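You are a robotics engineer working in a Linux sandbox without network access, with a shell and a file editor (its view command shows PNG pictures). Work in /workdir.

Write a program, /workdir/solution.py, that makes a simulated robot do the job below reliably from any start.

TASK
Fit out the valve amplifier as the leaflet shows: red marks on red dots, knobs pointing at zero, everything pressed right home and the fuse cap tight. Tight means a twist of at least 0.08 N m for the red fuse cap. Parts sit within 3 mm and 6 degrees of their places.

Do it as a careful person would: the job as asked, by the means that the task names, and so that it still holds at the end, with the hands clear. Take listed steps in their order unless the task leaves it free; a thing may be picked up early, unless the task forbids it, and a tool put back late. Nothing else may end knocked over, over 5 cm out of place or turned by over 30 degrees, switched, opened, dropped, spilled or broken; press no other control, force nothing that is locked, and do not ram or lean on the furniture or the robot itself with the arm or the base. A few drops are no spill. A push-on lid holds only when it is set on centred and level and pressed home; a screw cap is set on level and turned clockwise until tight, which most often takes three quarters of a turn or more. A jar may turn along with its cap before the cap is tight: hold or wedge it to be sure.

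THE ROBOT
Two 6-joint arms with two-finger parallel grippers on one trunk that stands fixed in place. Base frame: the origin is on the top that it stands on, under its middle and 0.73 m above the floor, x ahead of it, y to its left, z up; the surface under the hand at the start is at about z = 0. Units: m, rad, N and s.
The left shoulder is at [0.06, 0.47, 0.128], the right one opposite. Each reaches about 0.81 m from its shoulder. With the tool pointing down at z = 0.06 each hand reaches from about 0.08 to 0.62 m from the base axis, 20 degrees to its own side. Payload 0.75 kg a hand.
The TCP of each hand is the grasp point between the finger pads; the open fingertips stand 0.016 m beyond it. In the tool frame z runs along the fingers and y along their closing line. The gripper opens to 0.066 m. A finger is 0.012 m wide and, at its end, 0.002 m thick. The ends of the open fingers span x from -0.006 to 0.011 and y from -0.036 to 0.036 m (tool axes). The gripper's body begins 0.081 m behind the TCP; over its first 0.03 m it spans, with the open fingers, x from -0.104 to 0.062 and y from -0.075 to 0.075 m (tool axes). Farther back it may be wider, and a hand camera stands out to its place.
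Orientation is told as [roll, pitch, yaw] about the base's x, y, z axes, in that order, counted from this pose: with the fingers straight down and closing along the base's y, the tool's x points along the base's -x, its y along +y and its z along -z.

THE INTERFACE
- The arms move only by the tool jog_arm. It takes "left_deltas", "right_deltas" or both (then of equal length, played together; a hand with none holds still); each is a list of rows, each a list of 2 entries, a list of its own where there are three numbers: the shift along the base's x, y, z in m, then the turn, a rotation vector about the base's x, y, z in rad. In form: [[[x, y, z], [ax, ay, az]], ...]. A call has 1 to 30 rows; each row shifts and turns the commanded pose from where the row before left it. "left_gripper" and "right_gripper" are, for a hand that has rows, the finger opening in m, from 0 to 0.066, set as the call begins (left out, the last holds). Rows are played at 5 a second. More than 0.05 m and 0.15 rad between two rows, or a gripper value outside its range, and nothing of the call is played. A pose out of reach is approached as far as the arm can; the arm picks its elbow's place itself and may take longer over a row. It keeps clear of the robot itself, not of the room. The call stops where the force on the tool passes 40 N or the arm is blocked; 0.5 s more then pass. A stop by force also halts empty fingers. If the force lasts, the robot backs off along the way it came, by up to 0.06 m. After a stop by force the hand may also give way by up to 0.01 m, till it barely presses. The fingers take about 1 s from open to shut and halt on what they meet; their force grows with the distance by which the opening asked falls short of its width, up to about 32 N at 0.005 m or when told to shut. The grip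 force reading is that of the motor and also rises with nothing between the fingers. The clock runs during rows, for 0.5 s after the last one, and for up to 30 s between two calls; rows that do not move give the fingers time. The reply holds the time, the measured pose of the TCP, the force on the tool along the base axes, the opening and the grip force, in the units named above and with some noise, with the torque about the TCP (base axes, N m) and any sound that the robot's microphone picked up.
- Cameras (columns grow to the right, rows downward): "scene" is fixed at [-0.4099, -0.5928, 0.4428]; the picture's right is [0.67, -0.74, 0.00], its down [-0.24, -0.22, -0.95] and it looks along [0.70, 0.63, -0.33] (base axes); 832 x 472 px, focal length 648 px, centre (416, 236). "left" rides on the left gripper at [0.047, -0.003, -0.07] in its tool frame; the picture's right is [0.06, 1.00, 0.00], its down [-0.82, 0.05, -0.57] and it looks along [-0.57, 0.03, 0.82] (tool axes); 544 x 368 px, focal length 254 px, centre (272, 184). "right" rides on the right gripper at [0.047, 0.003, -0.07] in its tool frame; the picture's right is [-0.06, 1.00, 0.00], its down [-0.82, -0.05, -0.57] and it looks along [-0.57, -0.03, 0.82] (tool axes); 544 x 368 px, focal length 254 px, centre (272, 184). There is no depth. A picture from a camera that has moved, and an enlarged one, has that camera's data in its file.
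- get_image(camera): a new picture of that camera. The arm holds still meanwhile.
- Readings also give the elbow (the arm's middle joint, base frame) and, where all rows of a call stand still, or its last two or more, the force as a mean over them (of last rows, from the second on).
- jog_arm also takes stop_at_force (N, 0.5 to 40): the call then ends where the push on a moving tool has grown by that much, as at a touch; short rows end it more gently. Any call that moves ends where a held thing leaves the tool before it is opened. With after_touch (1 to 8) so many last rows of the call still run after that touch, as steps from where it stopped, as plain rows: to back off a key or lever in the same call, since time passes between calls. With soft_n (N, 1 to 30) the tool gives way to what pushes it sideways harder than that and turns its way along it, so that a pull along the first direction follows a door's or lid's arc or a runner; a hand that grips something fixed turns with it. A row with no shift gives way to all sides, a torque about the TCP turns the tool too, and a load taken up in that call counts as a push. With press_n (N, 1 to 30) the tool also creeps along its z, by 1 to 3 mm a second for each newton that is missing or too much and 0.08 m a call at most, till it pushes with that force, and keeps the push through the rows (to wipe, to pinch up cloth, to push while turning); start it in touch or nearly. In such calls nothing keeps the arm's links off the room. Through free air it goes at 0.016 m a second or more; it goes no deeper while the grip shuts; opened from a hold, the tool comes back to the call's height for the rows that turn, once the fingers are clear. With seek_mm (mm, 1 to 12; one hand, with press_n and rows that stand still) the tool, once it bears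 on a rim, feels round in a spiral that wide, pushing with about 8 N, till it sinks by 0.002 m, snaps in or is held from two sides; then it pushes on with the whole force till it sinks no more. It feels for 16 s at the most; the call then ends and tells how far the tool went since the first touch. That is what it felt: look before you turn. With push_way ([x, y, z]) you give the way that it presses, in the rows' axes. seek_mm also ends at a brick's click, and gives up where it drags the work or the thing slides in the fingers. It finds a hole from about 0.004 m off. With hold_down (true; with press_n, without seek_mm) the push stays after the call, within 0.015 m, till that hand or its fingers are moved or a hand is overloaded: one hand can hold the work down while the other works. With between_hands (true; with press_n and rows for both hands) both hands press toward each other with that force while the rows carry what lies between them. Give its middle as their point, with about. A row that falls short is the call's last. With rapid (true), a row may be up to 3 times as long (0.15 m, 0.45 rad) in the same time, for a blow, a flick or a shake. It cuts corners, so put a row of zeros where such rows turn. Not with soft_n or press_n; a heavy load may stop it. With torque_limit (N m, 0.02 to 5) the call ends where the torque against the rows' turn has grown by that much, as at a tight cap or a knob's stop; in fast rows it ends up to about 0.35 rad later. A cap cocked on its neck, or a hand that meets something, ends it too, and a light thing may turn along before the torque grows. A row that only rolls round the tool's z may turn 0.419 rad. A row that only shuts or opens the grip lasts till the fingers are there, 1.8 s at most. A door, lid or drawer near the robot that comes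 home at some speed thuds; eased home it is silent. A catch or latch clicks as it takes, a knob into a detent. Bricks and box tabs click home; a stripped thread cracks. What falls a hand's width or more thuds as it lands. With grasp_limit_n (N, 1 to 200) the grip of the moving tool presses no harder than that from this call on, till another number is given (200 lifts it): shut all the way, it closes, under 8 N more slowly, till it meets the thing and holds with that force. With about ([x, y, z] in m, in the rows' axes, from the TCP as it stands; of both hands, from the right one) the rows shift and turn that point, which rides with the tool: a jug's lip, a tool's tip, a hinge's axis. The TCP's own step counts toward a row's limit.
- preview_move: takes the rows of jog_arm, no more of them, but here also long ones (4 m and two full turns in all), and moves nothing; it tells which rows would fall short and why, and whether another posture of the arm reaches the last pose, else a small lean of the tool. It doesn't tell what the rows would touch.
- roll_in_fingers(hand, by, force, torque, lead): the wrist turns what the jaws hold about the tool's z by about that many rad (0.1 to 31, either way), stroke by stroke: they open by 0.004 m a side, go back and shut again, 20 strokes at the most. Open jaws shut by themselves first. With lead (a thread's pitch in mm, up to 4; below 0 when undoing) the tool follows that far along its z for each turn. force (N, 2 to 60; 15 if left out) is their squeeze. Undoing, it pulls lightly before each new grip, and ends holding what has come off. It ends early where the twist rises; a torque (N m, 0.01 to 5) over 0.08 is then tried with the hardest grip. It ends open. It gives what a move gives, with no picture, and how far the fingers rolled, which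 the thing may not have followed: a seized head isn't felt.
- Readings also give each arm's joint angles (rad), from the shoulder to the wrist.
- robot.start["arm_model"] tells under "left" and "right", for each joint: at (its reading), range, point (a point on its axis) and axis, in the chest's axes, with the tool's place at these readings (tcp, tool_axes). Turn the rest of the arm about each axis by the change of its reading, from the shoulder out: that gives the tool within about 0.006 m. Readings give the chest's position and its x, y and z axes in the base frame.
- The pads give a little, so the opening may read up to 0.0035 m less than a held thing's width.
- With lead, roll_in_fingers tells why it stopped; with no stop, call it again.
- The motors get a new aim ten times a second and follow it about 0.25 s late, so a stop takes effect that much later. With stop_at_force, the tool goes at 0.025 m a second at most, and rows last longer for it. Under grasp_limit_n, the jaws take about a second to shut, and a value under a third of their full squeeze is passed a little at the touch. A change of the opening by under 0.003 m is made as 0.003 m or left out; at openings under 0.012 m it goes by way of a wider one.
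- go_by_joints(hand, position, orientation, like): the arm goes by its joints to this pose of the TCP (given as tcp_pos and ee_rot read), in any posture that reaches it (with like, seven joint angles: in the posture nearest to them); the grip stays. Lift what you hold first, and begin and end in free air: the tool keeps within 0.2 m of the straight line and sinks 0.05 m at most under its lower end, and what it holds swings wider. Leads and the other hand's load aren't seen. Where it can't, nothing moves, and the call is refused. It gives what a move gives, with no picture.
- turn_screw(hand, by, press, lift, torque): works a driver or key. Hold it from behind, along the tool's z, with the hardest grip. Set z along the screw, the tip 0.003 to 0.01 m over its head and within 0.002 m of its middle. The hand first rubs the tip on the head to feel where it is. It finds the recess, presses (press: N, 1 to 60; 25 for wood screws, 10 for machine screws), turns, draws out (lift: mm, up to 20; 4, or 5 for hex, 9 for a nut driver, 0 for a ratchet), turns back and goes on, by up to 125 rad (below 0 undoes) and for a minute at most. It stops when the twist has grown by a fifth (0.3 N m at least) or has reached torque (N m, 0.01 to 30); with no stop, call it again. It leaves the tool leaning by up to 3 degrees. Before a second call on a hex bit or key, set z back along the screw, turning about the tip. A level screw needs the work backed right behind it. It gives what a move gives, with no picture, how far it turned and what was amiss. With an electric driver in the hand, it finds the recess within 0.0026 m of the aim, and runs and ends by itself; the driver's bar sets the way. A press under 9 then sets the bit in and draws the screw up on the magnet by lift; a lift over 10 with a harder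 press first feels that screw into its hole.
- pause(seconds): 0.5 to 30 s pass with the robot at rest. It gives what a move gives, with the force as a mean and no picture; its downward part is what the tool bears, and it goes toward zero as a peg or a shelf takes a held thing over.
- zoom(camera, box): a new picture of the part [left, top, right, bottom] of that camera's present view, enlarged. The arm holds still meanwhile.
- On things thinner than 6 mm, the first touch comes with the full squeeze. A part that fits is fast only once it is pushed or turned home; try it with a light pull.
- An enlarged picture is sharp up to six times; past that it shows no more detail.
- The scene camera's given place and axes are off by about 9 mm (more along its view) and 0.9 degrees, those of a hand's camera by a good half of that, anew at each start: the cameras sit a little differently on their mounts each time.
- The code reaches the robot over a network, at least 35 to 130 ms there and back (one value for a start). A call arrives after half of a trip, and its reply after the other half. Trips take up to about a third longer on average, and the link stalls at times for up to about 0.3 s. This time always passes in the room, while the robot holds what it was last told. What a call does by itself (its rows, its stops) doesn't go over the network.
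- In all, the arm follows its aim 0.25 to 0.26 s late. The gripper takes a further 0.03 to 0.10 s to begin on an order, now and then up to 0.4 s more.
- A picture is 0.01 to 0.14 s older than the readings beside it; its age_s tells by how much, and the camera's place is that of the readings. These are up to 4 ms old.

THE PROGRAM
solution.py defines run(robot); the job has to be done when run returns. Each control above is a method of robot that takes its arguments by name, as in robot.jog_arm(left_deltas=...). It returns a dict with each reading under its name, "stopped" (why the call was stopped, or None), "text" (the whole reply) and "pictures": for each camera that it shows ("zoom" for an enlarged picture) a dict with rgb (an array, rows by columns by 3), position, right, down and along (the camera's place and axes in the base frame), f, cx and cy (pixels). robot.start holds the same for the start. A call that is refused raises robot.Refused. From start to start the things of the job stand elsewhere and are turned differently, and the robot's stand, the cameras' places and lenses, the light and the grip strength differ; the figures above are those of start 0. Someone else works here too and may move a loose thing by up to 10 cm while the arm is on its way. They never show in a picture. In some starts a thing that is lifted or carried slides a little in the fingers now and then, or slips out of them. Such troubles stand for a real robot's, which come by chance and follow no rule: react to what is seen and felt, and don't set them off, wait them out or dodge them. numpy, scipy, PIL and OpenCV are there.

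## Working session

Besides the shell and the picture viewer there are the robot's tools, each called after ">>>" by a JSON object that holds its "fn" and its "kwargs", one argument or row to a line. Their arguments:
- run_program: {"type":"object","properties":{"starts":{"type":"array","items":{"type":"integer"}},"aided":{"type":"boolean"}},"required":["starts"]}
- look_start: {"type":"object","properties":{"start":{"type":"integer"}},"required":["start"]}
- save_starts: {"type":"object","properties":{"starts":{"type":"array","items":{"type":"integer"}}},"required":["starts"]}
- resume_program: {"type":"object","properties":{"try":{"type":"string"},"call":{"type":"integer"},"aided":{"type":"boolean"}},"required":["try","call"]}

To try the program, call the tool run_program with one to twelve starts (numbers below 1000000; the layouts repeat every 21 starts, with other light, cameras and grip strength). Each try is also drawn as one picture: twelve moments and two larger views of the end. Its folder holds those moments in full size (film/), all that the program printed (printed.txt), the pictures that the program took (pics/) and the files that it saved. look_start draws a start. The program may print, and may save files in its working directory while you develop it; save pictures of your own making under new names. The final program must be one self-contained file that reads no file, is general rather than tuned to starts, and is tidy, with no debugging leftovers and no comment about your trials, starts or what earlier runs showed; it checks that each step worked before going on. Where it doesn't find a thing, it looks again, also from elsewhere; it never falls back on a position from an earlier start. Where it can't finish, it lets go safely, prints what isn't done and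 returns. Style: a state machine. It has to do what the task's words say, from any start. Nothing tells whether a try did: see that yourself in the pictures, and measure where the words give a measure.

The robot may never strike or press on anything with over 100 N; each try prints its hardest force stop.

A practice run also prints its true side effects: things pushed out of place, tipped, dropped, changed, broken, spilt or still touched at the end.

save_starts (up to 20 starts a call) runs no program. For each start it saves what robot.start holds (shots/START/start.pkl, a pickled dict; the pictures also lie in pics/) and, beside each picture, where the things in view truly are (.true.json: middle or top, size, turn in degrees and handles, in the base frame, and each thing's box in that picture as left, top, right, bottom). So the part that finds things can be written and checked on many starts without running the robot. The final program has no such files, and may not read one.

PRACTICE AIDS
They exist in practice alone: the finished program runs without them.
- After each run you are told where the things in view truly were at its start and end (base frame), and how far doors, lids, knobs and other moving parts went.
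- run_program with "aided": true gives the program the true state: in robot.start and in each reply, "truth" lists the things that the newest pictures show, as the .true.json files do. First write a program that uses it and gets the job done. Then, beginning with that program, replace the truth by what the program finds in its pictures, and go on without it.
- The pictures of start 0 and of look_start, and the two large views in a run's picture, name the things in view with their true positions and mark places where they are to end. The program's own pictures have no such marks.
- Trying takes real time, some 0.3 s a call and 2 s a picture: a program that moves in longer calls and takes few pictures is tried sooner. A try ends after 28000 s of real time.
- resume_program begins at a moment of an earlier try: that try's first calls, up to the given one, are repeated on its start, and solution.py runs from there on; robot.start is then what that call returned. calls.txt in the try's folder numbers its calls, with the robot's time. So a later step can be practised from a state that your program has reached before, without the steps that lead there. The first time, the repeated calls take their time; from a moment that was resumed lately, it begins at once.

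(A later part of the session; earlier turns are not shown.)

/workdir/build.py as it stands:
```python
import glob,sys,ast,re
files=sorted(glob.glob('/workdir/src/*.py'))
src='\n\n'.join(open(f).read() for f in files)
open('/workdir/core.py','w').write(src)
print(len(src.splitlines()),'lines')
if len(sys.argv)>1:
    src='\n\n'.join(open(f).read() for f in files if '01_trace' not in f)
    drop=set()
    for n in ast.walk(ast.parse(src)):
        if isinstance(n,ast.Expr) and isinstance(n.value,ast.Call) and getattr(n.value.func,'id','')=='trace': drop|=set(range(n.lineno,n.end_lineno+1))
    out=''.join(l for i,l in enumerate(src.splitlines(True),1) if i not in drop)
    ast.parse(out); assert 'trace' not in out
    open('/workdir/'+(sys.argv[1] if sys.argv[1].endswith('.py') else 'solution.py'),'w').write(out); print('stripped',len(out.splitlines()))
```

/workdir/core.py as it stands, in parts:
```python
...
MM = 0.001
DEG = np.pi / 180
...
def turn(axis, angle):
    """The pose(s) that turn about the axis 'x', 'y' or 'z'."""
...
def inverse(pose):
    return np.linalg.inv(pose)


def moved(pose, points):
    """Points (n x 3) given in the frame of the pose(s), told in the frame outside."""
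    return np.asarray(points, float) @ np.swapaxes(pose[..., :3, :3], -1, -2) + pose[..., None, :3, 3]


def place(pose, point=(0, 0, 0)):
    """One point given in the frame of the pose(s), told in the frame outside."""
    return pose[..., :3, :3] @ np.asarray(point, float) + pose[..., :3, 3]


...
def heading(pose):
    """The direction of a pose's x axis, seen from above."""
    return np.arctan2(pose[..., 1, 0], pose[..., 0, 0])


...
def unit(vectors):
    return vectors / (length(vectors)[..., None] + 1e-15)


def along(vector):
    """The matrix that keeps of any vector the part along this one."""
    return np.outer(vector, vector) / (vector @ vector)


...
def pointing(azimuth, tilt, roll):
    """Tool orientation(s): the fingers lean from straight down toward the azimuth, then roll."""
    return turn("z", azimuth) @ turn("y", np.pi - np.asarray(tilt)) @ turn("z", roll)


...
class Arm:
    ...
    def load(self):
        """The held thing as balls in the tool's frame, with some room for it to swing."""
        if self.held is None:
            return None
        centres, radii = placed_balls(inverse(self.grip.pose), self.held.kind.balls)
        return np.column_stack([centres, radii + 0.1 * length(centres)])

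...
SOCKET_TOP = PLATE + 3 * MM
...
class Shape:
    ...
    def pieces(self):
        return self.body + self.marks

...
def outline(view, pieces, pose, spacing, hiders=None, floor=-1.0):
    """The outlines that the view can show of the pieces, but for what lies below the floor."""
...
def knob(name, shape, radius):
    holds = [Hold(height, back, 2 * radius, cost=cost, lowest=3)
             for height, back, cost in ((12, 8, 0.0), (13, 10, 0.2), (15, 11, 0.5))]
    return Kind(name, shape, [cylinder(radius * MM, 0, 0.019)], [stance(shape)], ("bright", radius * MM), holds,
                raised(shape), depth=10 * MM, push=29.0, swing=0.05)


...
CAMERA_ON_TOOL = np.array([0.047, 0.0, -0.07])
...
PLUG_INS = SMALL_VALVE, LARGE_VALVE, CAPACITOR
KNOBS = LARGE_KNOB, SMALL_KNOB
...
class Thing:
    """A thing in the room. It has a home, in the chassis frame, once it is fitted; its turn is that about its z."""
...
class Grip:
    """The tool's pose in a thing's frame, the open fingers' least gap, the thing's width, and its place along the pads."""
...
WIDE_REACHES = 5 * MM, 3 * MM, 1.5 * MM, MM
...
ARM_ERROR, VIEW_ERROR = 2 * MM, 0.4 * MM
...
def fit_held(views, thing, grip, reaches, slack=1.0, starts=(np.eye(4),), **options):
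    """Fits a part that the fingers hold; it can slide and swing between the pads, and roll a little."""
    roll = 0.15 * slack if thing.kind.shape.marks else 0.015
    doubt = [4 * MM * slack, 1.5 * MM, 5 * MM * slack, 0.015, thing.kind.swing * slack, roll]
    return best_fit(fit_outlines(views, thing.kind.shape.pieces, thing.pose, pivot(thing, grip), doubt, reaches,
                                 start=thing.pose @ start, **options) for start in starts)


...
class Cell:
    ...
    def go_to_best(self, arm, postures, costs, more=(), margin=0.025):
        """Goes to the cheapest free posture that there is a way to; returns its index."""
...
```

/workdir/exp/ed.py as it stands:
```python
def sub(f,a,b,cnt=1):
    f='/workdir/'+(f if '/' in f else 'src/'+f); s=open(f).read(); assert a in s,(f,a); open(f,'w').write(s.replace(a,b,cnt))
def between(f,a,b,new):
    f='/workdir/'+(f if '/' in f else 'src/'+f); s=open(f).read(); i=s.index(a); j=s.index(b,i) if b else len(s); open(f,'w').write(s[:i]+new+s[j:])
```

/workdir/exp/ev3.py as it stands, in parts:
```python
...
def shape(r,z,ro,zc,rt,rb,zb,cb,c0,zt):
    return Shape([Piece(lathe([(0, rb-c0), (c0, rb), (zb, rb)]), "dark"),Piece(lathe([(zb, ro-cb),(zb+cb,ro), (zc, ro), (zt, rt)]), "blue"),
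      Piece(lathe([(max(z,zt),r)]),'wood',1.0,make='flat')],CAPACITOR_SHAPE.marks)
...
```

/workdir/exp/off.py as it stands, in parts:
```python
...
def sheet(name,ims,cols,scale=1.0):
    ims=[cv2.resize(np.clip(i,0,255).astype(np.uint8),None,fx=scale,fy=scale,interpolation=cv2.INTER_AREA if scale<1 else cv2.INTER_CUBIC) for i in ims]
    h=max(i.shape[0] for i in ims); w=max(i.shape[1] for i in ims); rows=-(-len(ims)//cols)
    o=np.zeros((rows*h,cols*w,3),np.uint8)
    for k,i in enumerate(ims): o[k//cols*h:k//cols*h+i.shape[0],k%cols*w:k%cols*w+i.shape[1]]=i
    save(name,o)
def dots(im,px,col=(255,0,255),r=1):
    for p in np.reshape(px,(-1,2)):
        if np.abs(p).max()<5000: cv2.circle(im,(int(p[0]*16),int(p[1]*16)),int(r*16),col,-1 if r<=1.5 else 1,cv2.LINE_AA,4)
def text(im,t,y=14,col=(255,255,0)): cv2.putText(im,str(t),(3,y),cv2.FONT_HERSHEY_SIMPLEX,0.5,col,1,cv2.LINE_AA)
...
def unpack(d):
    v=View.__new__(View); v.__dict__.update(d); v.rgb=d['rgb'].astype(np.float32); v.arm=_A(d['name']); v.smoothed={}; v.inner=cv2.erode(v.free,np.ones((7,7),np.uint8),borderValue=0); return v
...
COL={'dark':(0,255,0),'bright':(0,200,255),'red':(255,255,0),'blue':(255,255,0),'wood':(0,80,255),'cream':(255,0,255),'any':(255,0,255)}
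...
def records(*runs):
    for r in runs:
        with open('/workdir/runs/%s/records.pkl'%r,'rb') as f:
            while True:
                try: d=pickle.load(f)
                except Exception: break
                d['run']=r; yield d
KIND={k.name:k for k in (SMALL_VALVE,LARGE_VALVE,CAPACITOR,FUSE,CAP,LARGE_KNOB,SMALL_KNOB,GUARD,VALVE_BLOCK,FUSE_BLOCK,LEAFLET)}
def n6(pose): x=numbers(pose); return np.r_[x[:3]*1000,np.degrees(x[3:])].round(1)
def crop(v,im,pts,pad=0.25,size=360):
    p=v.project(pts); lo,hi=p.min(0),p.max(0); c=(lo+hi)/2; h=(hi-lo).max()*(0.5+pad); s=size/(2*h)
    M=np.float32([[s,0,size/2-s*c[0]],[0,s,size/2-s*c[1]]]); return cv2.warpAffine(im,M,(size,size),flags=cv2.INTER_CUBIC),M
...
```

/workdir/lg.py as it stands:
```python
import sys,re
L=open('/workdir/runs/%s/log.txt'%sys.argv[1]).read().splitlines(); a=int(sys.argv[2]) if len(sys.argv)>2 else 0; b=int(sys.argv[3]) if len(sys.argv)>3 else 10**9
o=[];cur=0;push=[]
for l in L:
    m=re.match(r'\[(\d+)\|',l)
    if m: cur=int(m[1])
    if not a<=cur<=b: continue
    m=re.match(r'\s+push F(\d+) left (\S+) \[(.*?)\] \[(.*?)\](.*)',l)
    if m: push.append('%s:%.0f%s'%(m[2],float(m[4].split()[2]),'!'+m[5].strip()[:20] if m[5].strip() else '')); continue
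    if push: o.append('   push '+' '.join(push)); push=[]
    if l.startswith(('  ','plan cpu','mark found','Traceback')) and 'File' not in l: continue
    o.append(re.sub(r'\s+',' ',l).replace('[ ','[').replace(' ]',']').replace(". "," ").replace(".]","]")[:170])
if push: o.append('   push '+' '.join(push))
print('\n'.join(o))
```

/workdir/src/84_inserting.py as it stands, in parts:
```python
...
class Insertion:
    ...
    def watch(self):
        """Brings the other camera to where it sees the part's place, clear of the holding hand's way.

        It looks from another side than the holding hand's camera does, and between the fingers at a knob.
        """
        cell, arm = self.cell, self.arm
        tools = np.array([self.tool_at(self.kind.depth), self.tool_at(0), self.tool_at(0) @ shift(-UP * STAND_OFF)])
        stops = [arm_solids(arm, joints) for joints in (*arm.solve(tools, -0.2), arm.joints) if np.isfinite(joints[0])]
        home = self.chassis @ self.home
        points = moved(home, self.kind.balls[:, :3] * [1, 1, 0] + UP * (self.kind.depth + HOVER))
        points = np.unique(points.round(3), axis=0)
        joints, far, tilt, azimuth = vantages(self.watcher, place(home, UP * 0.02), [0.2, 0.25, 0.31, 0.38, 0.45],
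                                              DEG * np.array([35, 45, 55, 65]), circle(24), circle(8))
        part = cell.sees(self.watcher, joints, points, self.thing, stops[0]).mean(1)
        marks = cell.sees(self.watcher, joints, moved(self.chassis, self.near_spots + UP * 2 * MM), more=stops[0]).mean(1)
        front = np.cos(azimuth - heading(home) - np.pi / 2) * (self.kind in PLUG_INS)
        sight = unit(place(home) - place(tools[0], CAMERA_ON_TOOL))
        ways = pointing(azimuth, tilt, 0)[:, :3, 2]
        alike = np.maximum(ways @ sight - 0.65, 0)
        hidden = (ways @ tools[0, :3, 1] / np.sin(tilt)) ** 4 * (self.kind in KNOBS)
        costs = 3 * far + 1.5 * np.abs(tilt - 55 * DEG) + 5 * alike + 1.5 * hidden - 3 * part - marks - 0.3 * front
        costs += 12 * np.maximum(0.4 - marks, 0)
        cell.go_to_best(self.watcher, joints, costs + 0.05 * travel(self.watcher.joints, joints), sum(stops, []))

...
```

```bash
cd /workdir/exp; cat > pl3.py <<'E'
import pickle,numpy as np,collections
o=pickle.load(open('pl0.pkl','rb'))+pickle.load(open('pl1.pkl','rb'))
by=collections.defaultdict(list)
for r,n,k,a in o:
    if k=='capacitor': by[r].append('%d:%.1f(%.2f)'%(n[0],a[0,4],a[0,0]))
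for r in sorted(by): print(r,int(r.split('start')[1])%21,' '.join(by[r]))
E
python3 pl3.py | cut -c1-260; grep -n "CAPACITOR_SHAPE" -B2 -A6 ../src/54_shapes.py | head -40; grep -n "def pins\|def rib\|def octal\|PINS" -A6 ../src/54_shapes.py | head -60
```

```text
037_start100 16 92:0.5(0.61) 94:-0.3(0.60) 96:-0.5(0.60)
037_start101 17 106:0.5(0.60) 108:-0.6(0.64) 110:-0.1(0.63) 112:-0.2(0.61) 114:-0.1(0.64)
037_start102 18 79:0.3(0.66) 81:0.6(0.62) 83:0.1(0.63)
037_start103 19 101:-0.2(0.64) 103:-1.1(0.64)
037_start104 20 84:0.1(0.65) 86:-0.2(0.63) 88:-0.6(0.63)
037_start105 0 71:-0.5(0.63) 73:1.6(0.68) 75:1.6(0.68)
037_start94 10 67:0.4(0.64) 69:3.4(0.60) 71:2.7(0.62)
037_start96 12 85:-0.4(0.60) 87:1.7(0.64) 89:2.4(0.63) 91:3.3(0.65) 98:6.8(0.62) 100:1.8(0.57) 102:5.7(0.58) 104:2.7(0.59) 106:1.6(0.58)
037_start97 13 80:4.8(0.63) 82:0.0(0.64) 84:-0.7(0.60) 87:0.8(0.61) 89:-0.4(0.62) 92:-0.2(0.59) 94:-0.1(0.60) 96:-0.7(0.61) 99:1.2(0.60) 101:0.5(0.59) 103:0.2(0.61)
037_start98 14 80:-0.6(0.65) 82:0.7(0.65)
037_start99 15 160:3.1(0.56) 162:0.7(0.56) 164:-0.1(0.56)
040_start106 1 103:1.1(0.65) 105:0.4(0.59)
040_start107 2 98:4.3(0.61) 100:0.3(0.61) 102:-0.7(0.61)
040_start109 4 97:1.2(0.64) 99:-0.1(0.60) 101:0.3(0.61) 103:-0.0(0.59) 105:-0.3(0.61) 129:-0.1(0.64) 131:0.1(0.61)
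040_start110 5 66:0.2(0.64) 68:1.5(0.64) 70:0.7(0.62)
040_start112 7 82:3.2(0.57) 84:-2.4(0.59) 86:-1.3(0.59)
040_start113 8 110:3.9(0.60) 112:0.1(0.64) 114:1.2(0.61) 116:-0.1(0.64)
040_start114 9 80:1.5(0.66) 82:0.8(0.63)
040_start115 10 92:0.6(0.63) 94:0.2(0.61) 96:0.1(0.62)
040_start117 12 71:1.4(0.60) 73:0.4(0.58) 75:-1.5(0.60) 77:-1.5(0.61)
040_start118 13 83:3.8(0.59) 85:2.8(0.54) 87:3.9(0.60) 89:3.4(0.55)
040_start119 14 79:-0.2(0.69) 81:0.8(0.71) 83:-0.3(0.71)
040_start120 15 79:-2.1(0.59) 81:-5.2(0.65) 83:-5.8(0.63) 86:-4.4(0.61) 88:-5.8(0.63) 90:-5.6(0.60) 92:-5.3(0.62) 95:-4.8(0.61) 97:-4.1(0.63) 99:-4.5(0.63) 133:0.3(0.59) 135:-2.3(0.58) 137:-1.4(0.59) 139:-0.8(0.55)
041_start106 1 11:0.2(0.58) 13:0.2(0.55) 15:2.3(0.48) 17:0.0(0.57) 19:4.4(0.47)
87-                           glass([(72, 13), (81, 12.5), (88, 8), (90, 2)]), mica(31), mica(72)],
88-                          [red_rib(1.7, 13.3), *pins(VALVE_PINS)])
89:CAPACITOR_SHAPE = Shape([Piece(lathe([(0, 14.7), (0.8, 15.5), (13.8, 15.5)]), "dark"),
90-                         Piece(lathe([(13.8, 16.4), (14.3, 16.9), (60.5, 16.9), (62, 15.5)]), "blue"),
91-                         Piece(lathe([(62, 13.5)]), "wood", make="flat")],
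92-                        [red_rib(1, 13), *pins(CAPACITOR_PINS)])
93-FUSE_SHAPE = Shape([Piece(lathe([(bottom, radius), (top, radius)], sides=16), "any")
94-                    for bottom, top, radius in ((0, 6, 3.15), (6, 26, 2.9), (26, 32, 3.15))]
95-                   + [Piece(lathe([(end, 2.7)], sides=16), "any", make="flat") for end in (0, 32)])
27:def pins(places, depth=16, radius=1.55):
28-    return [Piece(lathe([(-depth, 0.6), (1.1 - depth, radius), (0, radius)], *place / MM, sides=12), "any", 0.7)
29-            for place in places]
30-
31-
32-def red_rib(bottom, top):
33-    return Piece(brick((-2.4, 2.4), (-15.85, -15.05), (bottom, top)), "red", 3.0)
--
85:                          [red_rib(1.7, 13.3), *pins(VALVE_PINS)])
86-LARGE_VALVE_SHAPE = Shape([VALVE_BASE, glass([(20, 14.3), (47, 18.8), (55, 19.4), (64, 16.8), (72, 13)]),
87-                           glass([(72, 13), (81, 12.5), (88, 8), (90, 2)]), mica(31), mica(72)],
88:                          [red_rib(1.7, 13.3), *pins(VALVE_PINS)])
89-CAPACITOR_SHAPE = Shape([Piece(lathe([(0, 14.7), (0.8, 15.5), (13.8, 15.5)]), "dark"),
90-                         Piece(lathe([(13.8, 16.4), (14.3, 16.9), (60.5, 16.9), (62, 15.5)]), "blue"),
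91-                         Piece(lathe([(62, 13.5)]), "wood", make="flat")],
92:                        [red_rib(1, 13), *pins(CAPACITOR_PINS)])
93-FUSE_SHAPE = Shape([Piece(lathe([(bottom, radius), (top, radius)], sides=16), "any")
94-                    for bottom, top, radius in ((0, 6, 3.15), (6, 26, 2.9), (26, 32, 3.15))]
95-                   + [Piece(lathe([(end, 2.7)], sides=16), "any", make="flat") for end in (0, 32)])
96-CAP_SHAPE = Shape([Piece(lathe([(0, 10.8), (20.5, 10.8), (22, 9.5)]), "red")])
97-LARGE_KNOB_SHAPE, SMALL_KNOB_SHAPE, GUARD_SHAPE = knob_shape(15.8), knob_shape(10.8), guard_shape()
98-
```

```bash
cd /workdir; python3 lg.py 037_start97 0 9999 | awk '/== BRING capacitor/{f=1} /DONE capacitor/{print; f=0} f' | cut -c1-175 | head -50; python3 lg.py 040_start106 488 531 | cut -c1-175
```

```text
[399|672] == BRING capacitor cpu 147
[405|683] held [79] capacitor 0.68 d [-0.2 -0.2 -0.3 -0.1 -0.1 -0.3] (slid 0.68 kept 0.68)
[413|694] measure [80, 81] capacitor 0.62 d [-0.1 0.1 0.2 0.1 0.3 0.3] marks [8, 15] ERR [1 -1.3 28.5 -0.2 0.5 0.4] TRUE [1 -1 45] yaw 2 tilt 1
[414|696] == ALIGN capacitor cpu 148
[421|707] glimpse shift=[-0.3 -0 0.1]
[421|707] measure [82, 83] capacitor 0.61 d [-0 -0.2 -0 -0.1 -0.1 -3.8] marks [4, 16] ERR [2.3 -1 3.4 -0.3 -0.1 -4.2] TRUE [2 -0 20] yaw 1 tilt 0
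[426|714] glimpse shift=[-0.5 -0.3 -0.2]
[426|714] measure [84, 85] capacitor 0.59 d [0 0.1 -0 0.1 -0 0.4] marks [0, 16] ERR [-0.4 0.4 4.1 0.5 -0.3 0.5] TRUE [-1 1 21] yaw 6 tilt 1
[426|714] == PRESS capacitor cpu 148
   push 22.6:2 18.4:5 18.3:8 18.3:11 18.4:13 18.2:16
[434|738] SEEK moved [0.1 -1.9 -1.9] [1.8 -0.6 -0]
   push 6.6:3 6.5:-0 6.0:-3 5.6:-2 2.3:-4 -0.6:-4
[443|747] held [86] capacitor 0.70 d [-0.2 0.2 0.9 0.2 0.1 -1.7] (slid 0.72 kept 0.70)
[445|747] glimpse shift=False
[445|747] measure [87, 88] capacitor 0.62 d [-0 0.1 0.1 0.2 0.2 0.4] marks [0, 15] ERR [8.9 -4.6 1.9 0.9 0.2 1.7] TRUE [8 -5 19] yaw 7 tilt 1
[445|747] == ALIGN capacitor cpu 149
[450|753] glimpse shift=[-0.3 -0.4 -0.2]
[450|753] measure [89, 90] capacitor 0.60 d [-0 -0.3 -0 -0.3 0 0.4] marks [0, 16] ERR [-0.4 -0.1 4.7 0.1 0 0.2] TRUE [-1 -0 21] yaw 5 tilt 1
[450|753] == PRESS capacitor cpu 149
   push 22.1:1 21.0:1 19.2:2 18.3:7 18.3:7 18.3:11 18.3:16
[459|779] SEEK moved [1.3 2.9 -1.2] [1.5 -0.5 -0.4]
   push 5.7:2 5.6:0 5.4:-2 4.1:-3 2.7:-3 2.4:-3 1.0:-3 0.6:-3
[470|790] held [91] capacitor 0.65 d [2.6 -0.4 1.2 -0.6 -3.1 -0.3] (slid 0.66 kept 0.65)
[472|790] glimpse shift=[-0.4 -0.3 -0.2]
[472|790] measure [92, 93] capacitor 0.58 d [0.1 -0 0 -0 -0.2 -1.8] marks [0, 15] ERR [5.3 5.2 -0.3 0.3 -3 -0.8] TRUE [3 5 16] yaw 5 tilt 3
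[472|790] == ALIGN capacitor cpu 150
[479|801] glimpse shift=[-0.5 -0.1 0.1]
[479|801] measure [94, 95] capacitor 0.61 d [0.1 0.2 0 0.2 -0 0.3] marks [0, 16] ERR [2 2.1 3.8 0.5 -0.3 4.3] TRUE [1 2 20] yaw 10 tilt 1
[485|810] glimpse shift=[-0.1 -0.5 -0.2]
[485|810] measure [96, 97] capacitor 0.58 d [0 -0 -0 -0 -0.1 -0.1] marks [0, 16] ERR [-0.7 -0.6 4.7 0.2 -0.1 4] TRUE [-1 -0 21] yaw 10 tilt 1
[485|810] == PRESS capacitor cpu 150
   push 21.7:2 20.1:2 18.5:5 18.5:9 18.5:7 18.4:13 18.5:12 18.5:17
[495|836] SEEK moved [-0.2 3.1 -1.7] [1.1 -0.4 -1.1]
   push 6.2:0 6.3:1 5.8:-0 3.3:-2 2.9:-4 -1.0:-3
[504|845] held [98] capacitor 0.66 d [4 0.2 2.2 0.1 -4.9 1.9] (slid 0.66 kept 0.42)
[506|845] glimpse shift=[-0.4 -0.6 -0.2]
[506|845] measure [99, 100] capacitor 0.58 d [-0 -0 0 -0.1 0.1 -7.7] marks [0, 15] ERR [-2.9 1.4 4 1.3 -4.6 -1.1] TRUE [-7 1 20] yaw 4 tilt 4
[506|845] == ALIGN capacitor cpu 151
[513|856] glimpse shift=[-0.4 -0.2 -0]
[513|856] measure [101, 102] capacitor 0.59 d [-0 0 -0.1 0.2 -0.1 0.1] marks [5, 15] ERR [0.8 1.8 5 0.5 -0.1 -4.1] TRUE [-0 2 21] yaw 1 tilt 1
[519|864] glimpse shift=[-0.4 -0.3 -0.1]
[519|864] measure [103, 104] capacitor 0.58 d [-0 -0.1 -0 -0.1 -0 -0.2] marks [5, 16] ERR [-0.1 0.5 4.1 -0 -0 -4.1] TRUE [-1 1 21] yaw 1 tilt 1
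[519|864] == PRESS capacitor cpu 151
   push 18.5:1 15.4:2 15.2:5 12.5:6 12.5:8 9.0:8 8.1:11 6.7:14 6.2:17
[529|875] !! snap
   push 2.5:14!snap 2.5:18
[531|877] == RELEASE capacitor cpu 151
[533|882] == CHECK capacitor cpu 151
[535|882] inspect [105, 106] capacitor 0.55 d [0.2 0.1 0.1 -0.1 -0.5 -0.8] marks [8, 13] ERR [0 -0 0 -0 -0.7 -0.8] TRUE [-0 -0 -0] yaw 0 tilt 1
[535|882] DONE capacitor legs 2 snapped True presses 0 tries 3 TRUE [-0 -0 -0] yaw 0 tilt 1
[488|784] mark [99] capacitor 0.65 d [-1.3 -1.1 0.4 -1.3 0.1 -0.5] mark 0.76 14
[488|784] == TAKE capacitor cpu 148
[488|784] grip left cost 2.23 h46 w34 tilt 15 eye [-60 -23 100]
[491|788] last look [100] capacitor 0.79 d [0.7 0.4 -0.9 0.4 1.3 0] 
[495|795] closed 32.5 gap 58 F 32.8 miss [-0.2 -0.2 -1.5 -0.3 -0 0.2]
[497|798] held [101] capacitor 0.71 d [-0.4 -0.1 0.4 -0.3 0.2 -0] (slid 0.71 kept 0.71)
[497|798] == CARRY capacitor cpu 149
[497|798] place costs=[inf 0.7 inf]
[497|798] == BRING capacitor cpu 150
[500|804] held [102] capacitor 0.60 d [-0.2 -0.5 0.3 -0.3 -0.2 0] (slid 0.60 kept 0.60)
[505|812] glimpse shift=[0.1 -1.2 0.4]
[508|814] glimpse shift=[-0.7 0.9 -0.4]
[508|814] measure [103, 104] capacitor 0.65 d [0.2 -0.1 0.3 0 -0.7 1.4] marks [0, 16] ERR [1.5 1 23.1 -0.4 -0 1] TRUE [1 3 39] yaw 0 tilt 0
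[509|815] == ALIGN capacitor cpu 150
[516|826] glimpse shift=[-0.4 0.2 -0.1]
[516|826] measure [105, 106] capacitor 0.60 d [-0.2 0.3 0 0.3 0.1 -0.5] marks [0, 13] ERR [-0.6 0.2 3.3 0.1 0.1 -0.7] TRUE [-1 1 20] yaw -1 tilt 1
[516|826] == PRESS capacitor cpu 151
   push 21.6:0 18.8:0 18.8:5 18.6:5 18.5:3 18.5:8 18.3:15
[525|852] SEEK moved [2.3 -1.3 -2.2] [-2.5 -1.1 -1]
   push 6.1:10 6.0:4 6.0:-0
[529|856] == RELEASE capacitor cpu 151
[531|860] == CHECK capacitor cpu 151
```

```bash
cd /workdir/exp; cat > cp1.py <<'E'
from off import *
run=sys.argv[1]; want=[int(a) for a in sys.argv[2:]]
ims=[]
for d in records(run):
    if d['tag']!='measure' or d['n'][0] not in want: continue
    k=KIND[d['kind']]; views=[unpack(v) for v in d['views']]; g=Grip(**d['grip']); th=Thing(k,d['prior'])
    floor=d['chassis'][2,3]+SOCKET_TOP-MM
    tr=d['truth']; print(d['n'],'true yaw',[t['yaw']-tr['amplifier chassis'][0]['yaw'] for t in tr['blue can capacitor']],'run %.1f'%np.degrees(heading(inverse(d['chassis'])@d['pose'])), tr['amplifier chassis'][0]['yaw'], np.degrees(heading(d['chassis'])))
    for s in (0,-7,7):
        f=fit_held(views,th,g,WIDE_REACHES[1:],floor=floor,starts=[turn('z',s*DEG)])
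        e=inverse(d['chassis'])@f.pose
        print('   start',s,'score %.3f yaw %.1f'%(f.score,np.degrees(heading(e))),f.support,f.amount*1000)
    for v in views:
        im,M=crop(v,(255*(v.rgb/255)**0.7).astype(np.uint8),moved(d['pose'],[[0,0,0.02],[0,0,-0.02],[0.02,0,0],[-0.02,0,0],[0,0.02,0],[0,-0.02,0]]),0.1,460)
        L=outline(v,k.shape.pieces,d['pose'],2*MM,floor=floor)
        for p,o in zip(L.pixels@M[:,:2].T+M[:,2],L.owners): dots(im,p,COL[k.shape.pieces[o].look],0.9)
        text(im,d['n']); ims.append(im)
sheet('a.png',ims,4 if len(ims)>4 else 2,0.9)
E
python3 cp1.py 037_start97 82 84
```

```text
[82, 83] true yaw [1.0] run -4.2 -90.0 -89.20506328908428
   start 0 score 0.636 yaw 1.0 [0.57 0.62 0.8  0.71 0.36 0.44 0.41] [ 93.01 176.86  68.61  18.3   16.77   4.57  19.82]
   start -7 score 0.633 yaw 1.0 [0.57 0.62 0.78 0.71 0.36 0.43 0.41] [ 93.01 176.86  70.14  18.3   16.77   4.57  19.82]
   start 7 score 0.632 yaw 0.9 [0.57 0.62 0.78 0.71 0.36 0.42 0.41] [ 93.01 176.86  70.14  18.3   16.77   4.57  19.82]
[84, 85] true yaw [6.0] run 0.5 -90.0 -89.2316802947877
   start 0 score 0.601 yaw 5.3 [0.54 0.58 0.74 0.71 0.48 0.41 0.26] [ 94.53 182.96  74.71  18.3   15.25   3.05  18.3 ]
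   start -7 score 0.600 yaw 5.3 [0.54 0.58 0.74 0.71 0.47 0.4  0.24] [ 94.53 182.96  74.71  18.3   15.25   3.05  18.3 ]
   start 7 score 0.600 yaw 5.2 [0.54 0.58 0.74 0.71 0.46 0.41 0.24] [ 94.53 182.96  74.71  18.3   15.25   3.05  18.3 ]
```

View /workdir/v/a.png

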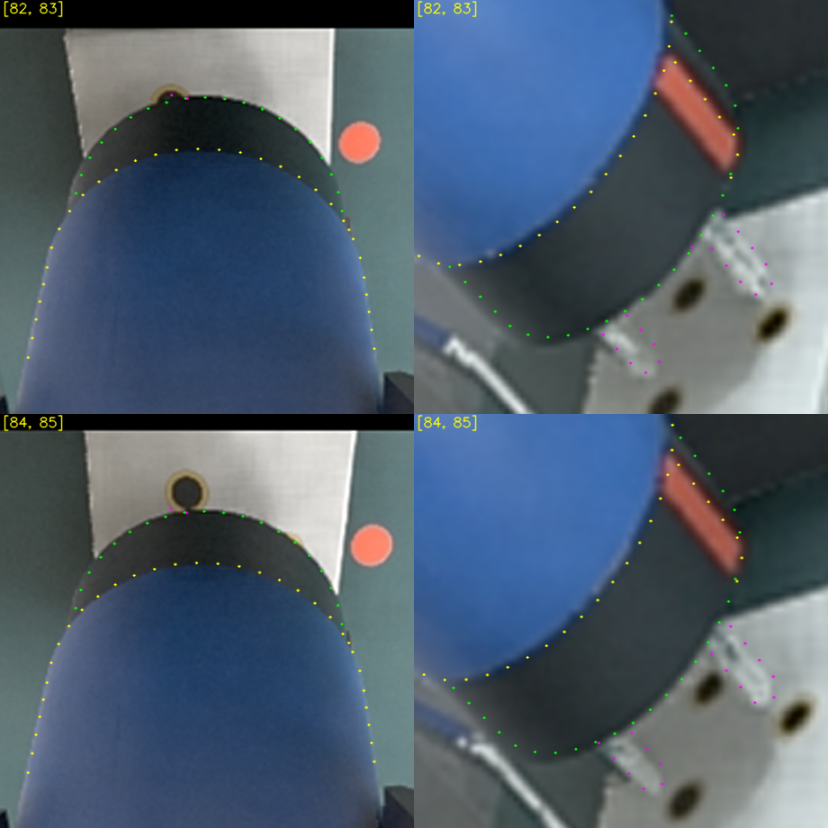

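```bash
cd /workdir/exp; sed -n 1,94p ../src/56_fitting.py; grep -n "def glimpse_chassis" -A32 ../src/52_chassis.py
```

```text
# ------------------------------------------------------------------------------------------------
# Fitting a shape's outlines to the edges in pictures
# ------------------------------------------------------------------------------------------------

CLEAR_EDGE = 0.12


@dataclass
class Outline:
    """Points on the outlines of pieces: in the room, in the picture, and their outward normals."""
    points: np.ndarray
    pixels: np.ndarray
    normals: np.ndarray
    owners: np.ndarray


def outline(view, pieces, pose, spacing, hiders=None, floor=-1.0):
    """The outlines that the view can show of the pieces, but for what lies below the floor."""
    camera = inverse(pose) @ view.pose
    points, normals, owners = [], [], []
    for index, piece in enumerate(pieces):
        ring = cv2.convexHull(view.project(piece.corners, camera).astype(np.float32), returnPoints=False).ravel()
        ring = np.append(ring, ring[0])
        rays = (piece.corners[ring] - place(camera)) @ camera[:3, :3]
        sides = np.cross(rays[1:], rays[:-1])
        run = np.concatenate([[0], np.cumsum(2 * length(sides) / length(rays[1:] + rays[:-1]) + 1e-9)])
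        count = max(4, int(run[-1] / spacing))
        marks = (np.arange(count) + 0.5) * run[-1] / count
        side = np.searchsorted(run, marks) - 1
        share = ((marks - run[side]) / (run[side + 1] - run[side]))[:, None]
        points.append(piece.corners[ring[side]] * (1 - share) + piece.corners[ring[side + 1]] * share)
        normals.append(unit(sides[side, :2]))
        owners.append(np.full(count, index))
    points, normals, owners = np.vstack(points), np.vstack(normals), np.concatenate(owners)
    placed = moved(pose, points)
    pixels = view.project(placed)
    seen = view.shows(pixels) & (placed[:, 2] > floor)
    solid = np.array([piece.make == "solid" for piece in pieces])[owners]
    for piece in pieces if hiders is None else hiders:
        exposed = seen & solid if piece.make == "glass" else seen
        if piece.make != "flat" and exposed.any():
            seen[exposed] = ~piece.hides(place(camera), points[exposed])
    return Outline(placed[seen], pixels[seen], normals[seen], owners[seen])


def contrast(pieces, owners, drops):
    """How well the changes of log colour from inside to outside (n x ... x 3) suit each piece's look."""
    weights = np.float32([LOOKS[piece.look] or (0, 0, 0) for piece in pieces])[owners]
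    weights = weights.reshape(len(owners), *[1] * (drops.ndim - 2), 3)
    return np.where(weights.any(-1), (drops * weights).sum(-1), length(drops) * 0.7)


def edge_candidates(view, pieces, line, reach):
    """For each outline point the strongest few edges across it: their distances (m) and strengths."""
    scale = view.focal / np.maximum((line.points - place(view.pose)) @ view.pose[:3, 2], 0.02)
    step = max(0.7, np.median(scale) * reach / 14)
    count = max(int(np.median(scale) * reach / step), 1) + 4
    steps = np.arange(-count, count + 1) * step
    across = line.pixels[:, None] + steps[:, None] * line.normals[:, None]
    along = line.normals[:, None, ::-1] * [-1, 1] * np.maximum(1, 0.4 * MM * scale)[:, None, None]
    profile = sum(sample(view.logs(step * 0.7), across + k * along) for k in (-1, 0, 1)) / 3
    drops = (profile[:, :-4] + 2 * profile[:, 1:-3] - 2 * profile[:, 3:-1] - profile[:, 4:]) / 3
    response = contrast(pieces, line.owners, drops) * view.shows_well(across[:, 2:-2])
    before, at, after = response[:, :-2], response[:, 1:-1], response[:, 2:]
    strength = np.where((at > before) & (at >= after) & (at > 0), at ** 2 / (at ** 2 + CLEAR_EDGE ** 2), 0)
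    offsets = (steps[3:-3] + peak_offset(before, at, after) * step) / scale[:, None]
    best = np.argsort(-strength, 1)[:, :5]
    return np.take_along_axis(offsets, best, 1), np.take_along_axis(strength, best, 1), scale


@dataclass
class Fit:
    """A fitted pose; support tells for each piece what share of its outline lay on edges."""
    pose: np.ndarray
    score: float = 0.0
    support: np.ndarray = None
    amount: np.ndarray = None
    drift: np.ndarray = None


def fit_outlines(views, pieces, pose, frame, doubt, reaches, floor=-1.0, start=None, play=np.zeros((3, 3))):
    """Fits the pieces to the views' edges.

    The pose is what is expected, within doubt (six numbers, in the frame); the search begins at
    start, or there, and reaches less far in each round. All views but the first may have drifted
    together, by about the play's columns.
    """
    x, doubt = np.zeros(9), np.array([*doubt, 1, 1, 1])
    if start is not None:
        x[:6] = numbers(inverse(frame) @ start @ inverse(pose) @ frame)
    weights = np.array([piece.weight for piece in pieces])
    spacing = max(1.2 * MM, length(np.ptp(np.vstack([piece.corners for piece in pieces]), axis=0)) / 60)
    for reach in reaches:
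        current = frame @ motion(x)
96:def glimpse_chassis(view, chassis):
97-    """The shift of the chassis on which a few marks agree, and the line of sight to them, if there are such.
98-
99-    The small dots are easily mistaken, so it takes three of them.
100-    """
101-    indices, pixels = find_marks(view, chassis, 5 * MM)
102-    sights, offsets = unit(view.rays(pixels)), place(view.pose) - moved(chassis, SPOT_PLACES[indices])
103-    shifts = offsets - sights * (sights * offsets).sum(1, keepdims=True)
104-    agreeing = length(shifts[:, None] - shifts) < 1.5 * MM
105-    votes = agreeing @ np.array([1 if SPOTS[index][0] == "dot" else 3 for index in indices])
106-    if votes.max(initial=0) < 3:
107-        return np.zeros(3), None
108-    chosen = agreeing[votes.argmax()]
109-    return shifts[chosen].mean(0), sights[chosen].mean(0)
110-
111-
112-def chassis_pattern(cell):
113-    """How green, and how white, the chassis looks from above."""
114-    points = plane(np.arange(-0.165, 0.165, cell), np.arange(-0.09, 0.09, cell), 0.0)[..., :2]
115-
116-    def patch(middle, half):
117-        return (np.abs(points - middle) < half).all(-1)
118-
119-    white = np.any([patch(socket, 17 * MM) for socket in (*VALVE_SOCKETS, CAPACITOR_SOCKET)], 0)
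120-    green = patch([0, 0], [0.14, 0.075]) & ~white & ~patch([0.11, 0.035], [0.028, 0.035])
121-    return np.float32(np.stack([green, white], -1)), points[0, 0]
122-
123-
124-def guess_chassis(view, scales):
125-    """Rough chassis poses, the likeliest first."""
126-    cell = 4 * MM
127-    pattern, corner = chassis_pattern(cell)
128-    smooth = cv2.GaussianBlur(view.rgb, (0, 0), max(0.5, view.focal * cell / view.pose[2, 3] / 2))
```

```bash
cd /workdir/exp; cat > cp2.py <<'E'
from off import *
run=sys.argv[1]; want=[int(a) for a in sys.argv[2:]]
for d in records(run):
    if d['tag']!='measure' or d['n'][0] not in want: continue
    k=KIND[d['kind']]; views=[unpack(v) for v in d['views']]; g=Grip(**d['grip']); th=Thing(k,d['prior'])
    floor=d['chassis'][2,3]+SOCKET_TOP-MM
    tr=d['truth']; print(d['n'],'true yaw',[t['yaw']-tr['amplifier chassis'][0]['yaw'] for t in tr['blue can capacitor']],'run %.1f %.3f'%(np.degrees(heading(inverse(d['chassis'])@d['pose'])),d['score']),n6(inverse(d['prior'])@d['pose']))
    across=np.eye(3)-along(place(th.pose)-place(views[1].pose)); sight=place(th.pose)-place(views[0].pose)
    for name,play in (('none',np.zeros((3,3))),('sight',ARM_ERROR*along(sight)+VIEW_ERROR*across),('across',ARM_ERROR*across)):
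      for s in (0,-7,7):
        f=fit_held(views,th,g,WIDE_REACHES,floor=floor,starts=[turn('z',s*DEG)],play=play)
        e=inverse(d['chassis'])@f.pose
        print('  ',name,'start',s,'score %.3f yaw %.1f'%(f.score,np.degrees(heading(e))),f.support,f.drift*1000)
E
python3 cp2.py 037_start97 82 84; python3 cp2.py 040_start120 81 83; diff <(cat ../bak/solution_031.py | grep -A22 "def measure") <(grep -A22 "def measure" ../core.py) | head -40; ls -la ../bak | tail -20; ls -la --time-style=full-iso ../runs/037_start97/printed.txt
```

```text
[82, 83] true yaw [1.0] run -4.2 0.605 [-0.  -0.2 -0.  -0.1 -0.1 -3.8]
   none start 0 score 0.633 yaw 1.0 [0.57 0.62 0.8  0.71 0.36 0.19 0.41] [0. 0. 0.]
   none start -7 score 0.635 yaw 1.0 [0.57 0.62 0.8  0.71 0.36 0.18 0.41] [0. 0. 0.]
   none start 7 score 0.634 yaw 1.0 [0.57 0.62 0.8  0.71 0.37 0.18 0.41] [0. 0. 0.]
   sight start 0 score 0.633 yaw 0.7 [0.57 0.63 0.78 0.71 0.31 0.44 0.4 ] [0.07 0.04 0.03]
   sight start -7 score 0.632 yaw 0.7 [0.57 0.63 0.78 0.71 0.31 0.44 0.4 ] [0.07 0.04 0.03]
   sight start 7 score 0.632 yaw 0.7 [0.57 0.63 0.78 0.71 0.31 0.44 0.4 ] [0.07 0.04 0.03]
   across start 0 score 0.633 yaw 0.7 [0.57 0.63 0.78 0.71 0.31 0.43 0.4 ] [0.08 0.04 0.04]
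   across start -7 score 0.633 yaw 0.7 [0.57 0.63 0.78 0.71 0.31 0.44 0.4 ] [0.08 0.04 0.04]
   across start 7 score 0.632 yaw 0.7 [0.57 0.63 0.78 0.71 0.31 0.44 0.4 ] [0.08 0.04 0.04]
[84, 85] true yaw [6.0] run 0.5 0.589 [ 0.   0.1 -0.   0.1 -0.   0.4]
   none start 0 score 0.600 yaw 5.3 [0.54 0.58 0.74 0.71 0.46 0.43 0.25] [0. 0. 0.]
   none start -7 score 0.600 yaw 5.2 [0.54 0.58 0.74 0.71 0.47 0.42 0.25] [0. 0. 0.]
   none start 7 score 0.600 yaw 5.2 [0.54 0.58 0.74 0.71 0.47 0.41 0.25] [0. 0. 0.]
   sight start 0 score 0.600 yaw 4.9 [0.53 0.58 0.74 0.71 0.44 0.41 0.23] [0.07 0.06 0.01]
   sight start -7 score 0.599 yaw 4.9 [0.53 0.58 0.74 0.71 0.44 0.4  0.23] [0.07 0.06 0.01]
   sight start 7 score 0.600 yaw 4.9 [0.53 0.58 0.74 0.71 0.44 0.4  0.23] [0.07 0.06 0.01]
   across start 0 score 0.600 yaw 4.9 [0.53 0.58 0.74 0.72 0.44 0.41 0.23] [0.08 0.05 0.03]
   across start -7 score 0.599 yaw 4.9 [0.53 0.58 0.74 0.72 0.44 0.4  0.23] [0.08 0.06 0.03]
   across start 7 score 0.600 yaw 4.9 [0.53 0.58 0.74 0.71 0.44 0.4  0.23] [0.08 0.05 0.03]
[81, 82] true yaw [3.0] run -2.1 0.649 [-0.   0.1 -0.2 -0.1  0.3 -2.1]
   none start 0 score 0.647 yaw -2.2 [0.65 0.64 0.76 0.   0.32 0.56 0.  ] [0. 0. 0.]
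   none start -7 score 0.648 yaw -3.5 [0.67 0.62 0.77 0.   0.41 0.54 0.  ] [0. 0. 0.]
   none start 7 score 0.644 yaw -1.8 [0.67 0.63 0.76 0.   0.32 0.56 0.  ] [0. 0. 0.]
   sight start 0 score 0.647 yaw -2.2 [0.66 0.64 0.77 0.   0.28 0.57 0.  ] [ 0. -0. -0.]
   sight start -7 score 0.645 yaw -3.4 [0.67 0.63 0.77 0.   0.36 0.54 0.  ] [-0.02  0.01 -0.01]
   sight start 7 score 0.644 yaw -2.1 [0.66 0.63 0.76 0.   0.31 0.55 0.  ] [-0.01  0.01 -0.02]
   across start 0 score 0.649 yaw -2.0 [0.66 0.64 0.77 0.   0.3  0.56 0.  ] [-0.01 -0.    0.  ]
   across start -7 score 0.645 yaw -3.4 [0.67 0.63 0.77 0.   0.36 0.54 0.  ] [-0.02  0.01 -0.01]
   across start 7 score 0.645 yaw -2.0 [0.66 0.63 0.76 0.   0.31 0.55 0.  ] [-0.01  0.02 -0.02]
[83, 84] true yaw [5.0] run -0.3 0.637 [ 0.  -0.   0.1 -0.  -0.1 -0.6]
   none start 0 score 0.635 yaw 0.1 [0.68 0.62 0.7  0.   0.34 0.61 0.  ] [0. 0. 0.]
   none start -7 score 0.629 yaw -1.3 [0.67 0.61 0.7  0.   0.34 0.59 0.  ] [0. 0. 0.]
   none start 7 score 0.632 yaw 2.0 [0.67 0.62 0.68 0.   0.34 0.64 0.  ] [0. 0. 0.]
   sight start 0 score 0.633 yaw 0.8 [0.68 0.62 0.69 0.   0.33 0.62 0.  ] [-0.    0.01  0.02]
   sight start -7 score 0.630 yaw -0.9 [0.67 0.61 0.7  0.   0.34 0.6  0.  ] [0.01 0.01 0.01]
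   sight start 7 score 0.626 yaw 2.5 [0.67 0.62 0.64 0.   0.34 0.64 0.  ] [-0.03  0.01  0.03]
   across start 0 score 0.633 yaw 0.6 [0.67 0.62 0.69 0.   0.34 0.62 0.  ] [ 0.01  0.   -0.  ]
   across start -7 score 0.629 yaw -1.4 [0.67 0.61 0.71 0.   0.33 0.59 0.  ] [ 0.03  0.01 -0.02]
   across start 7 score 0.625 yaw 2.5 [0.67 0.62 0.64 0.   0.34 0.64 0.  ] [-0.02 -0.01  0.01]
1c1
<     def measure(self, widely=False, roughly=False):
---
>     def measure(self, widely=False):
6,14c6,14
<         own, linked, sides = self.look()
<         starts = likely_errors(self.kind)[:None if widely else 1]
<         fit_to = partial(fit_held, thing=self.thing, grip=self.arm.grip, reaches=WIDE_REACHES[not widely:],
<                          floor=self.floor, starts=starts)
<         if not linked:
<             if widely and not roughly:
<                 sides += self.second_side_views(sides[0])
<             sides = self.link_by_part(sides, fit_to([own]).pose, starts)
<         fit = fit_to([own, *sides])
---
>         own, sides, play = self.look()
>         # The holding arm creeps between the pictures.
>         sides = [view.taken_from(own.tool @ inverse(self.arm.tool) @ view.pose) for view in sides]
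>         self.thing.pose = own.tool @ inverse(self.arm.grip.pose)
>         fit_part = partial(fit_held, [own, *sides], self.thing, self.arm.grip, floor=self.floor, play=play)
>         fit = fit_part(WIDE_REACHES[not widely:], starts=likely_errors(self.kind)[:None if widely else 1])
>         if self.kind in KNOBS:
>             fit = unless_beaten(fit_part(WIDE_REACHES[2:], slack=0.3), fit)
>         trace("measure", views=[own, *(view.taken_from(shift(fit.drift) @ view.pose) for view in sides)], thing=self.thing, fit=fit, error=inverse(shift(fit.drift) @ self.chassis @ self.home) @ fit.pose, arm=self.arm, chassis=shift(fit.drift) @ self.chassis)
17c17
<         self.arm.grip.pose = inverse(fit.pose) @ self.arm.tool
---
>         self.arm.grip.pose, self.chassis = inverse(fit.pose) @ own.tool, shift(fit.drift) @ self.chassis
22,23c22,23
<         own, linked, sides = self.look()
<         home, views = self.chassis @ self.home, [own] * linked + sides
---
>         own, sides, play = self.look()
>         home, views = self.chassis @ self.home, sides if play.any() else [own, *sides]
total 480
drwxr-xr-x 14 agent agent   4096 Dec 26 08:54 .
drwxr-xr-x 11 agent agent   4096 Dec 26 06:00 ..
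drwxr-xr-x  2 agent agent   4096 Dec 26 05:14 early
-rw-r--r--  1 agent agent 137433 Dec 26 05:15 solution_031.py
-rw-r--r--  1 agent agent 154005 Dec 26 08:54 solution_040.py
-rw-r--r--  1 agent agent 137297 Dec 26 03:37 solution_first.py
drwxr-xr-x  2 agent agent   4096 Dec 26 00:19 src_0030
drwxr-xr-x  2 agent agent   4096 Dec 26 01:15 src_0130
drwxr-xr-x  2 agent agent   4096 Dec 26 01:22 src_0140
drwxr-xr-x  2 agent agent   4096 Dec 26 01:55 src_0200
drwxr-xr-x  2 agent agent   4096 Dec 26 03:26 src_0350
drwxr-xr-x  2 agent agent   4096 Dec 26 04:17 src_0420
drwxr-xr-x  2 agent agent   4096 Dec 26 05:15 src_0530
drwxr-xr-x  2 agent agent   4096 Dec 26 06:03 src_0610
drwxr-xr-x  2 agent agent   4096 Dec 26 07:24 src_0730
drwxr-xr-x  2 agent agent   4096 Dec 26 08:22 src_0830
drwxr-xr-x  2 agent agent   4096 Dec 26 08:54 src_0900
-rw-r--r-- 1 agent agent 0 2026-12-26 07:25:25.835316488 +0000 ../runs/037_start97/printed.txt
```

```bash
cd /workdir; cat > /tmp/e3.py <<'E'
import sys; sys.path.insert(0,'/workdir/exp')
from ed import *
s=open('/workdir/src/84_inserting.py').read()
a=s.index("        front = np.cos(azimuth - heading(home)"); b=s.index("        cell.go_to_best(self.watcher, joints, costs + 0.05")
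s=s[:a]+'''        ways, sight = pointing(azimuth, tilt, 0)[:, :3, 2], unit(place(home) - place(tools[0], CAMERA_ON_TOOL))
        costs = 3 * far + 1.5 * np.abs(tilt - 55 * DEG) + 5 * np.maximum(ways @ sight - 0.65, 0)
        costs += 12 * np.maximum(0.4 - marks, 0) - marks - 3 * part
        if self.kind in PLUG_INS:
            facing = ways @ home[:3, 1]
            costs += 3 * np.clip(0.35 - np.maximum(facing, sight @ home[:3, 1]), 0, 0.4) - 0.35 * facing
        if self.kind in KNOBS:
            costs += 1.5 * (ways @ tools[0, :3, 1] / np.sin(tilt)) ** 4
'''+s[b:]
s=s.replace('''        It looks from another side than the holding hand's camera does, and between the fingers at a knob.
''','''        It looks from another side than the holding hand's camera does. One of the two should see the
        red mark of a valve, and a knob shows only between the fingers.
''')
open('/workdir/src/84_inserting.py','w').write(s)
E
python3 /tmp/e3.py && python3 build.py; grep -n "== BRING\|== ALIGN\|DONE" runs/040_start120/log.txt | cut -c1-120 | head -40; ls runs/040_start120
```

```text
3247 lines
29:[133|264] == BRING small valve cpu 82
34:[145|283] == ALIGN small valve cpu 83
55:[169|311] DONE small valve legs 1 snapped True presses 0 tries 0 TRUE [ 0. -1.  1.] yaw 0 tilt 1
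98:[220|394] == BRING small valve cpu 98
102:[232|406] == ALIGN small valve cpu 99
123:[255|430] DONE small valve legs 2 snapped True presses 0 tries 0 TRUE [ 0. -1.  1.] yaw 0 tilt 0
165:[311|515] == BRING large valve cpu 113
170:[323|527] == ALIGN large valve cpu 115
194:[348|552] DONE large valve legs 2 snapped True presses 0 tries 0 TRUE [-0. -0.  1.] yaw 0 tilt 0
217:[384|620] == BRING capacitor cpu 130
222:[397|637] == ALIGN capacitor cpu 131
248:[432|691] == ALIGN capacitor cpu 132
272:[464|740] == ALIGN capacitor cpu 133
393:[663|1151] == BRING capacitor cpu 274
398:[676|1170] == ALIGN capacitor cpu 275
426:[713|1214] DONE capacitor legs 6 snapped True presses 0 tries 0 TRUE [-0. -0. -0.] yaw 0 tilt 0
437:[728|1237] == BRING fuse cpu 277
445:[739|1250] == ALIGN fuse cpu 278
465:[760|1272] DONE fuse legs 1 snapped False presses 0 tries 0 TRUE [-0. -0. -0.] yaw -137 tilt 0
476:[774|1292] == BRING fuse cap cpu 279
483:[786|1311] == ALIGN fuse cap cpu 280
546:[961|1560] DONE fuse cap legs 1 snapped False presses 1 tries 0 TRUE [-0. -0.  0.] yaw -53 tilt 0
603:[1041|1687] == BRING large knob cpu 301
606:[1052|1701] == ALIGN large knob cpu 302
625:[1075|1729] DONE large knob legs 2 snapped True presses 0 tries 0 TRUE [-0. -1.  0.] yaw 1 tilt 0
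637:[1091|1752] == BRING small knob cpu 304
640:[1103|1771] == ALIGN small knob cpu 304
651:[1125|1800] DONE small knob legs 1 snapped True presses 0 tries 0 TRUE [-0.  0.  0.] yaw 4 tilt 0
681:[1165|1884] == BRING guard cpu 329
686:[1177|1902] == ALIGN guard cpu 330
712:[1210|1943] DONE guard legs 2 snapped True presses 0 tries 0 TRUE [ 0. -1.  0.] yaw -180 tilt 0
calls.pkl
calls.txt
cp
film
film.png
log.txt
pics
printed.txt
records.pkl
solution.py
t
```

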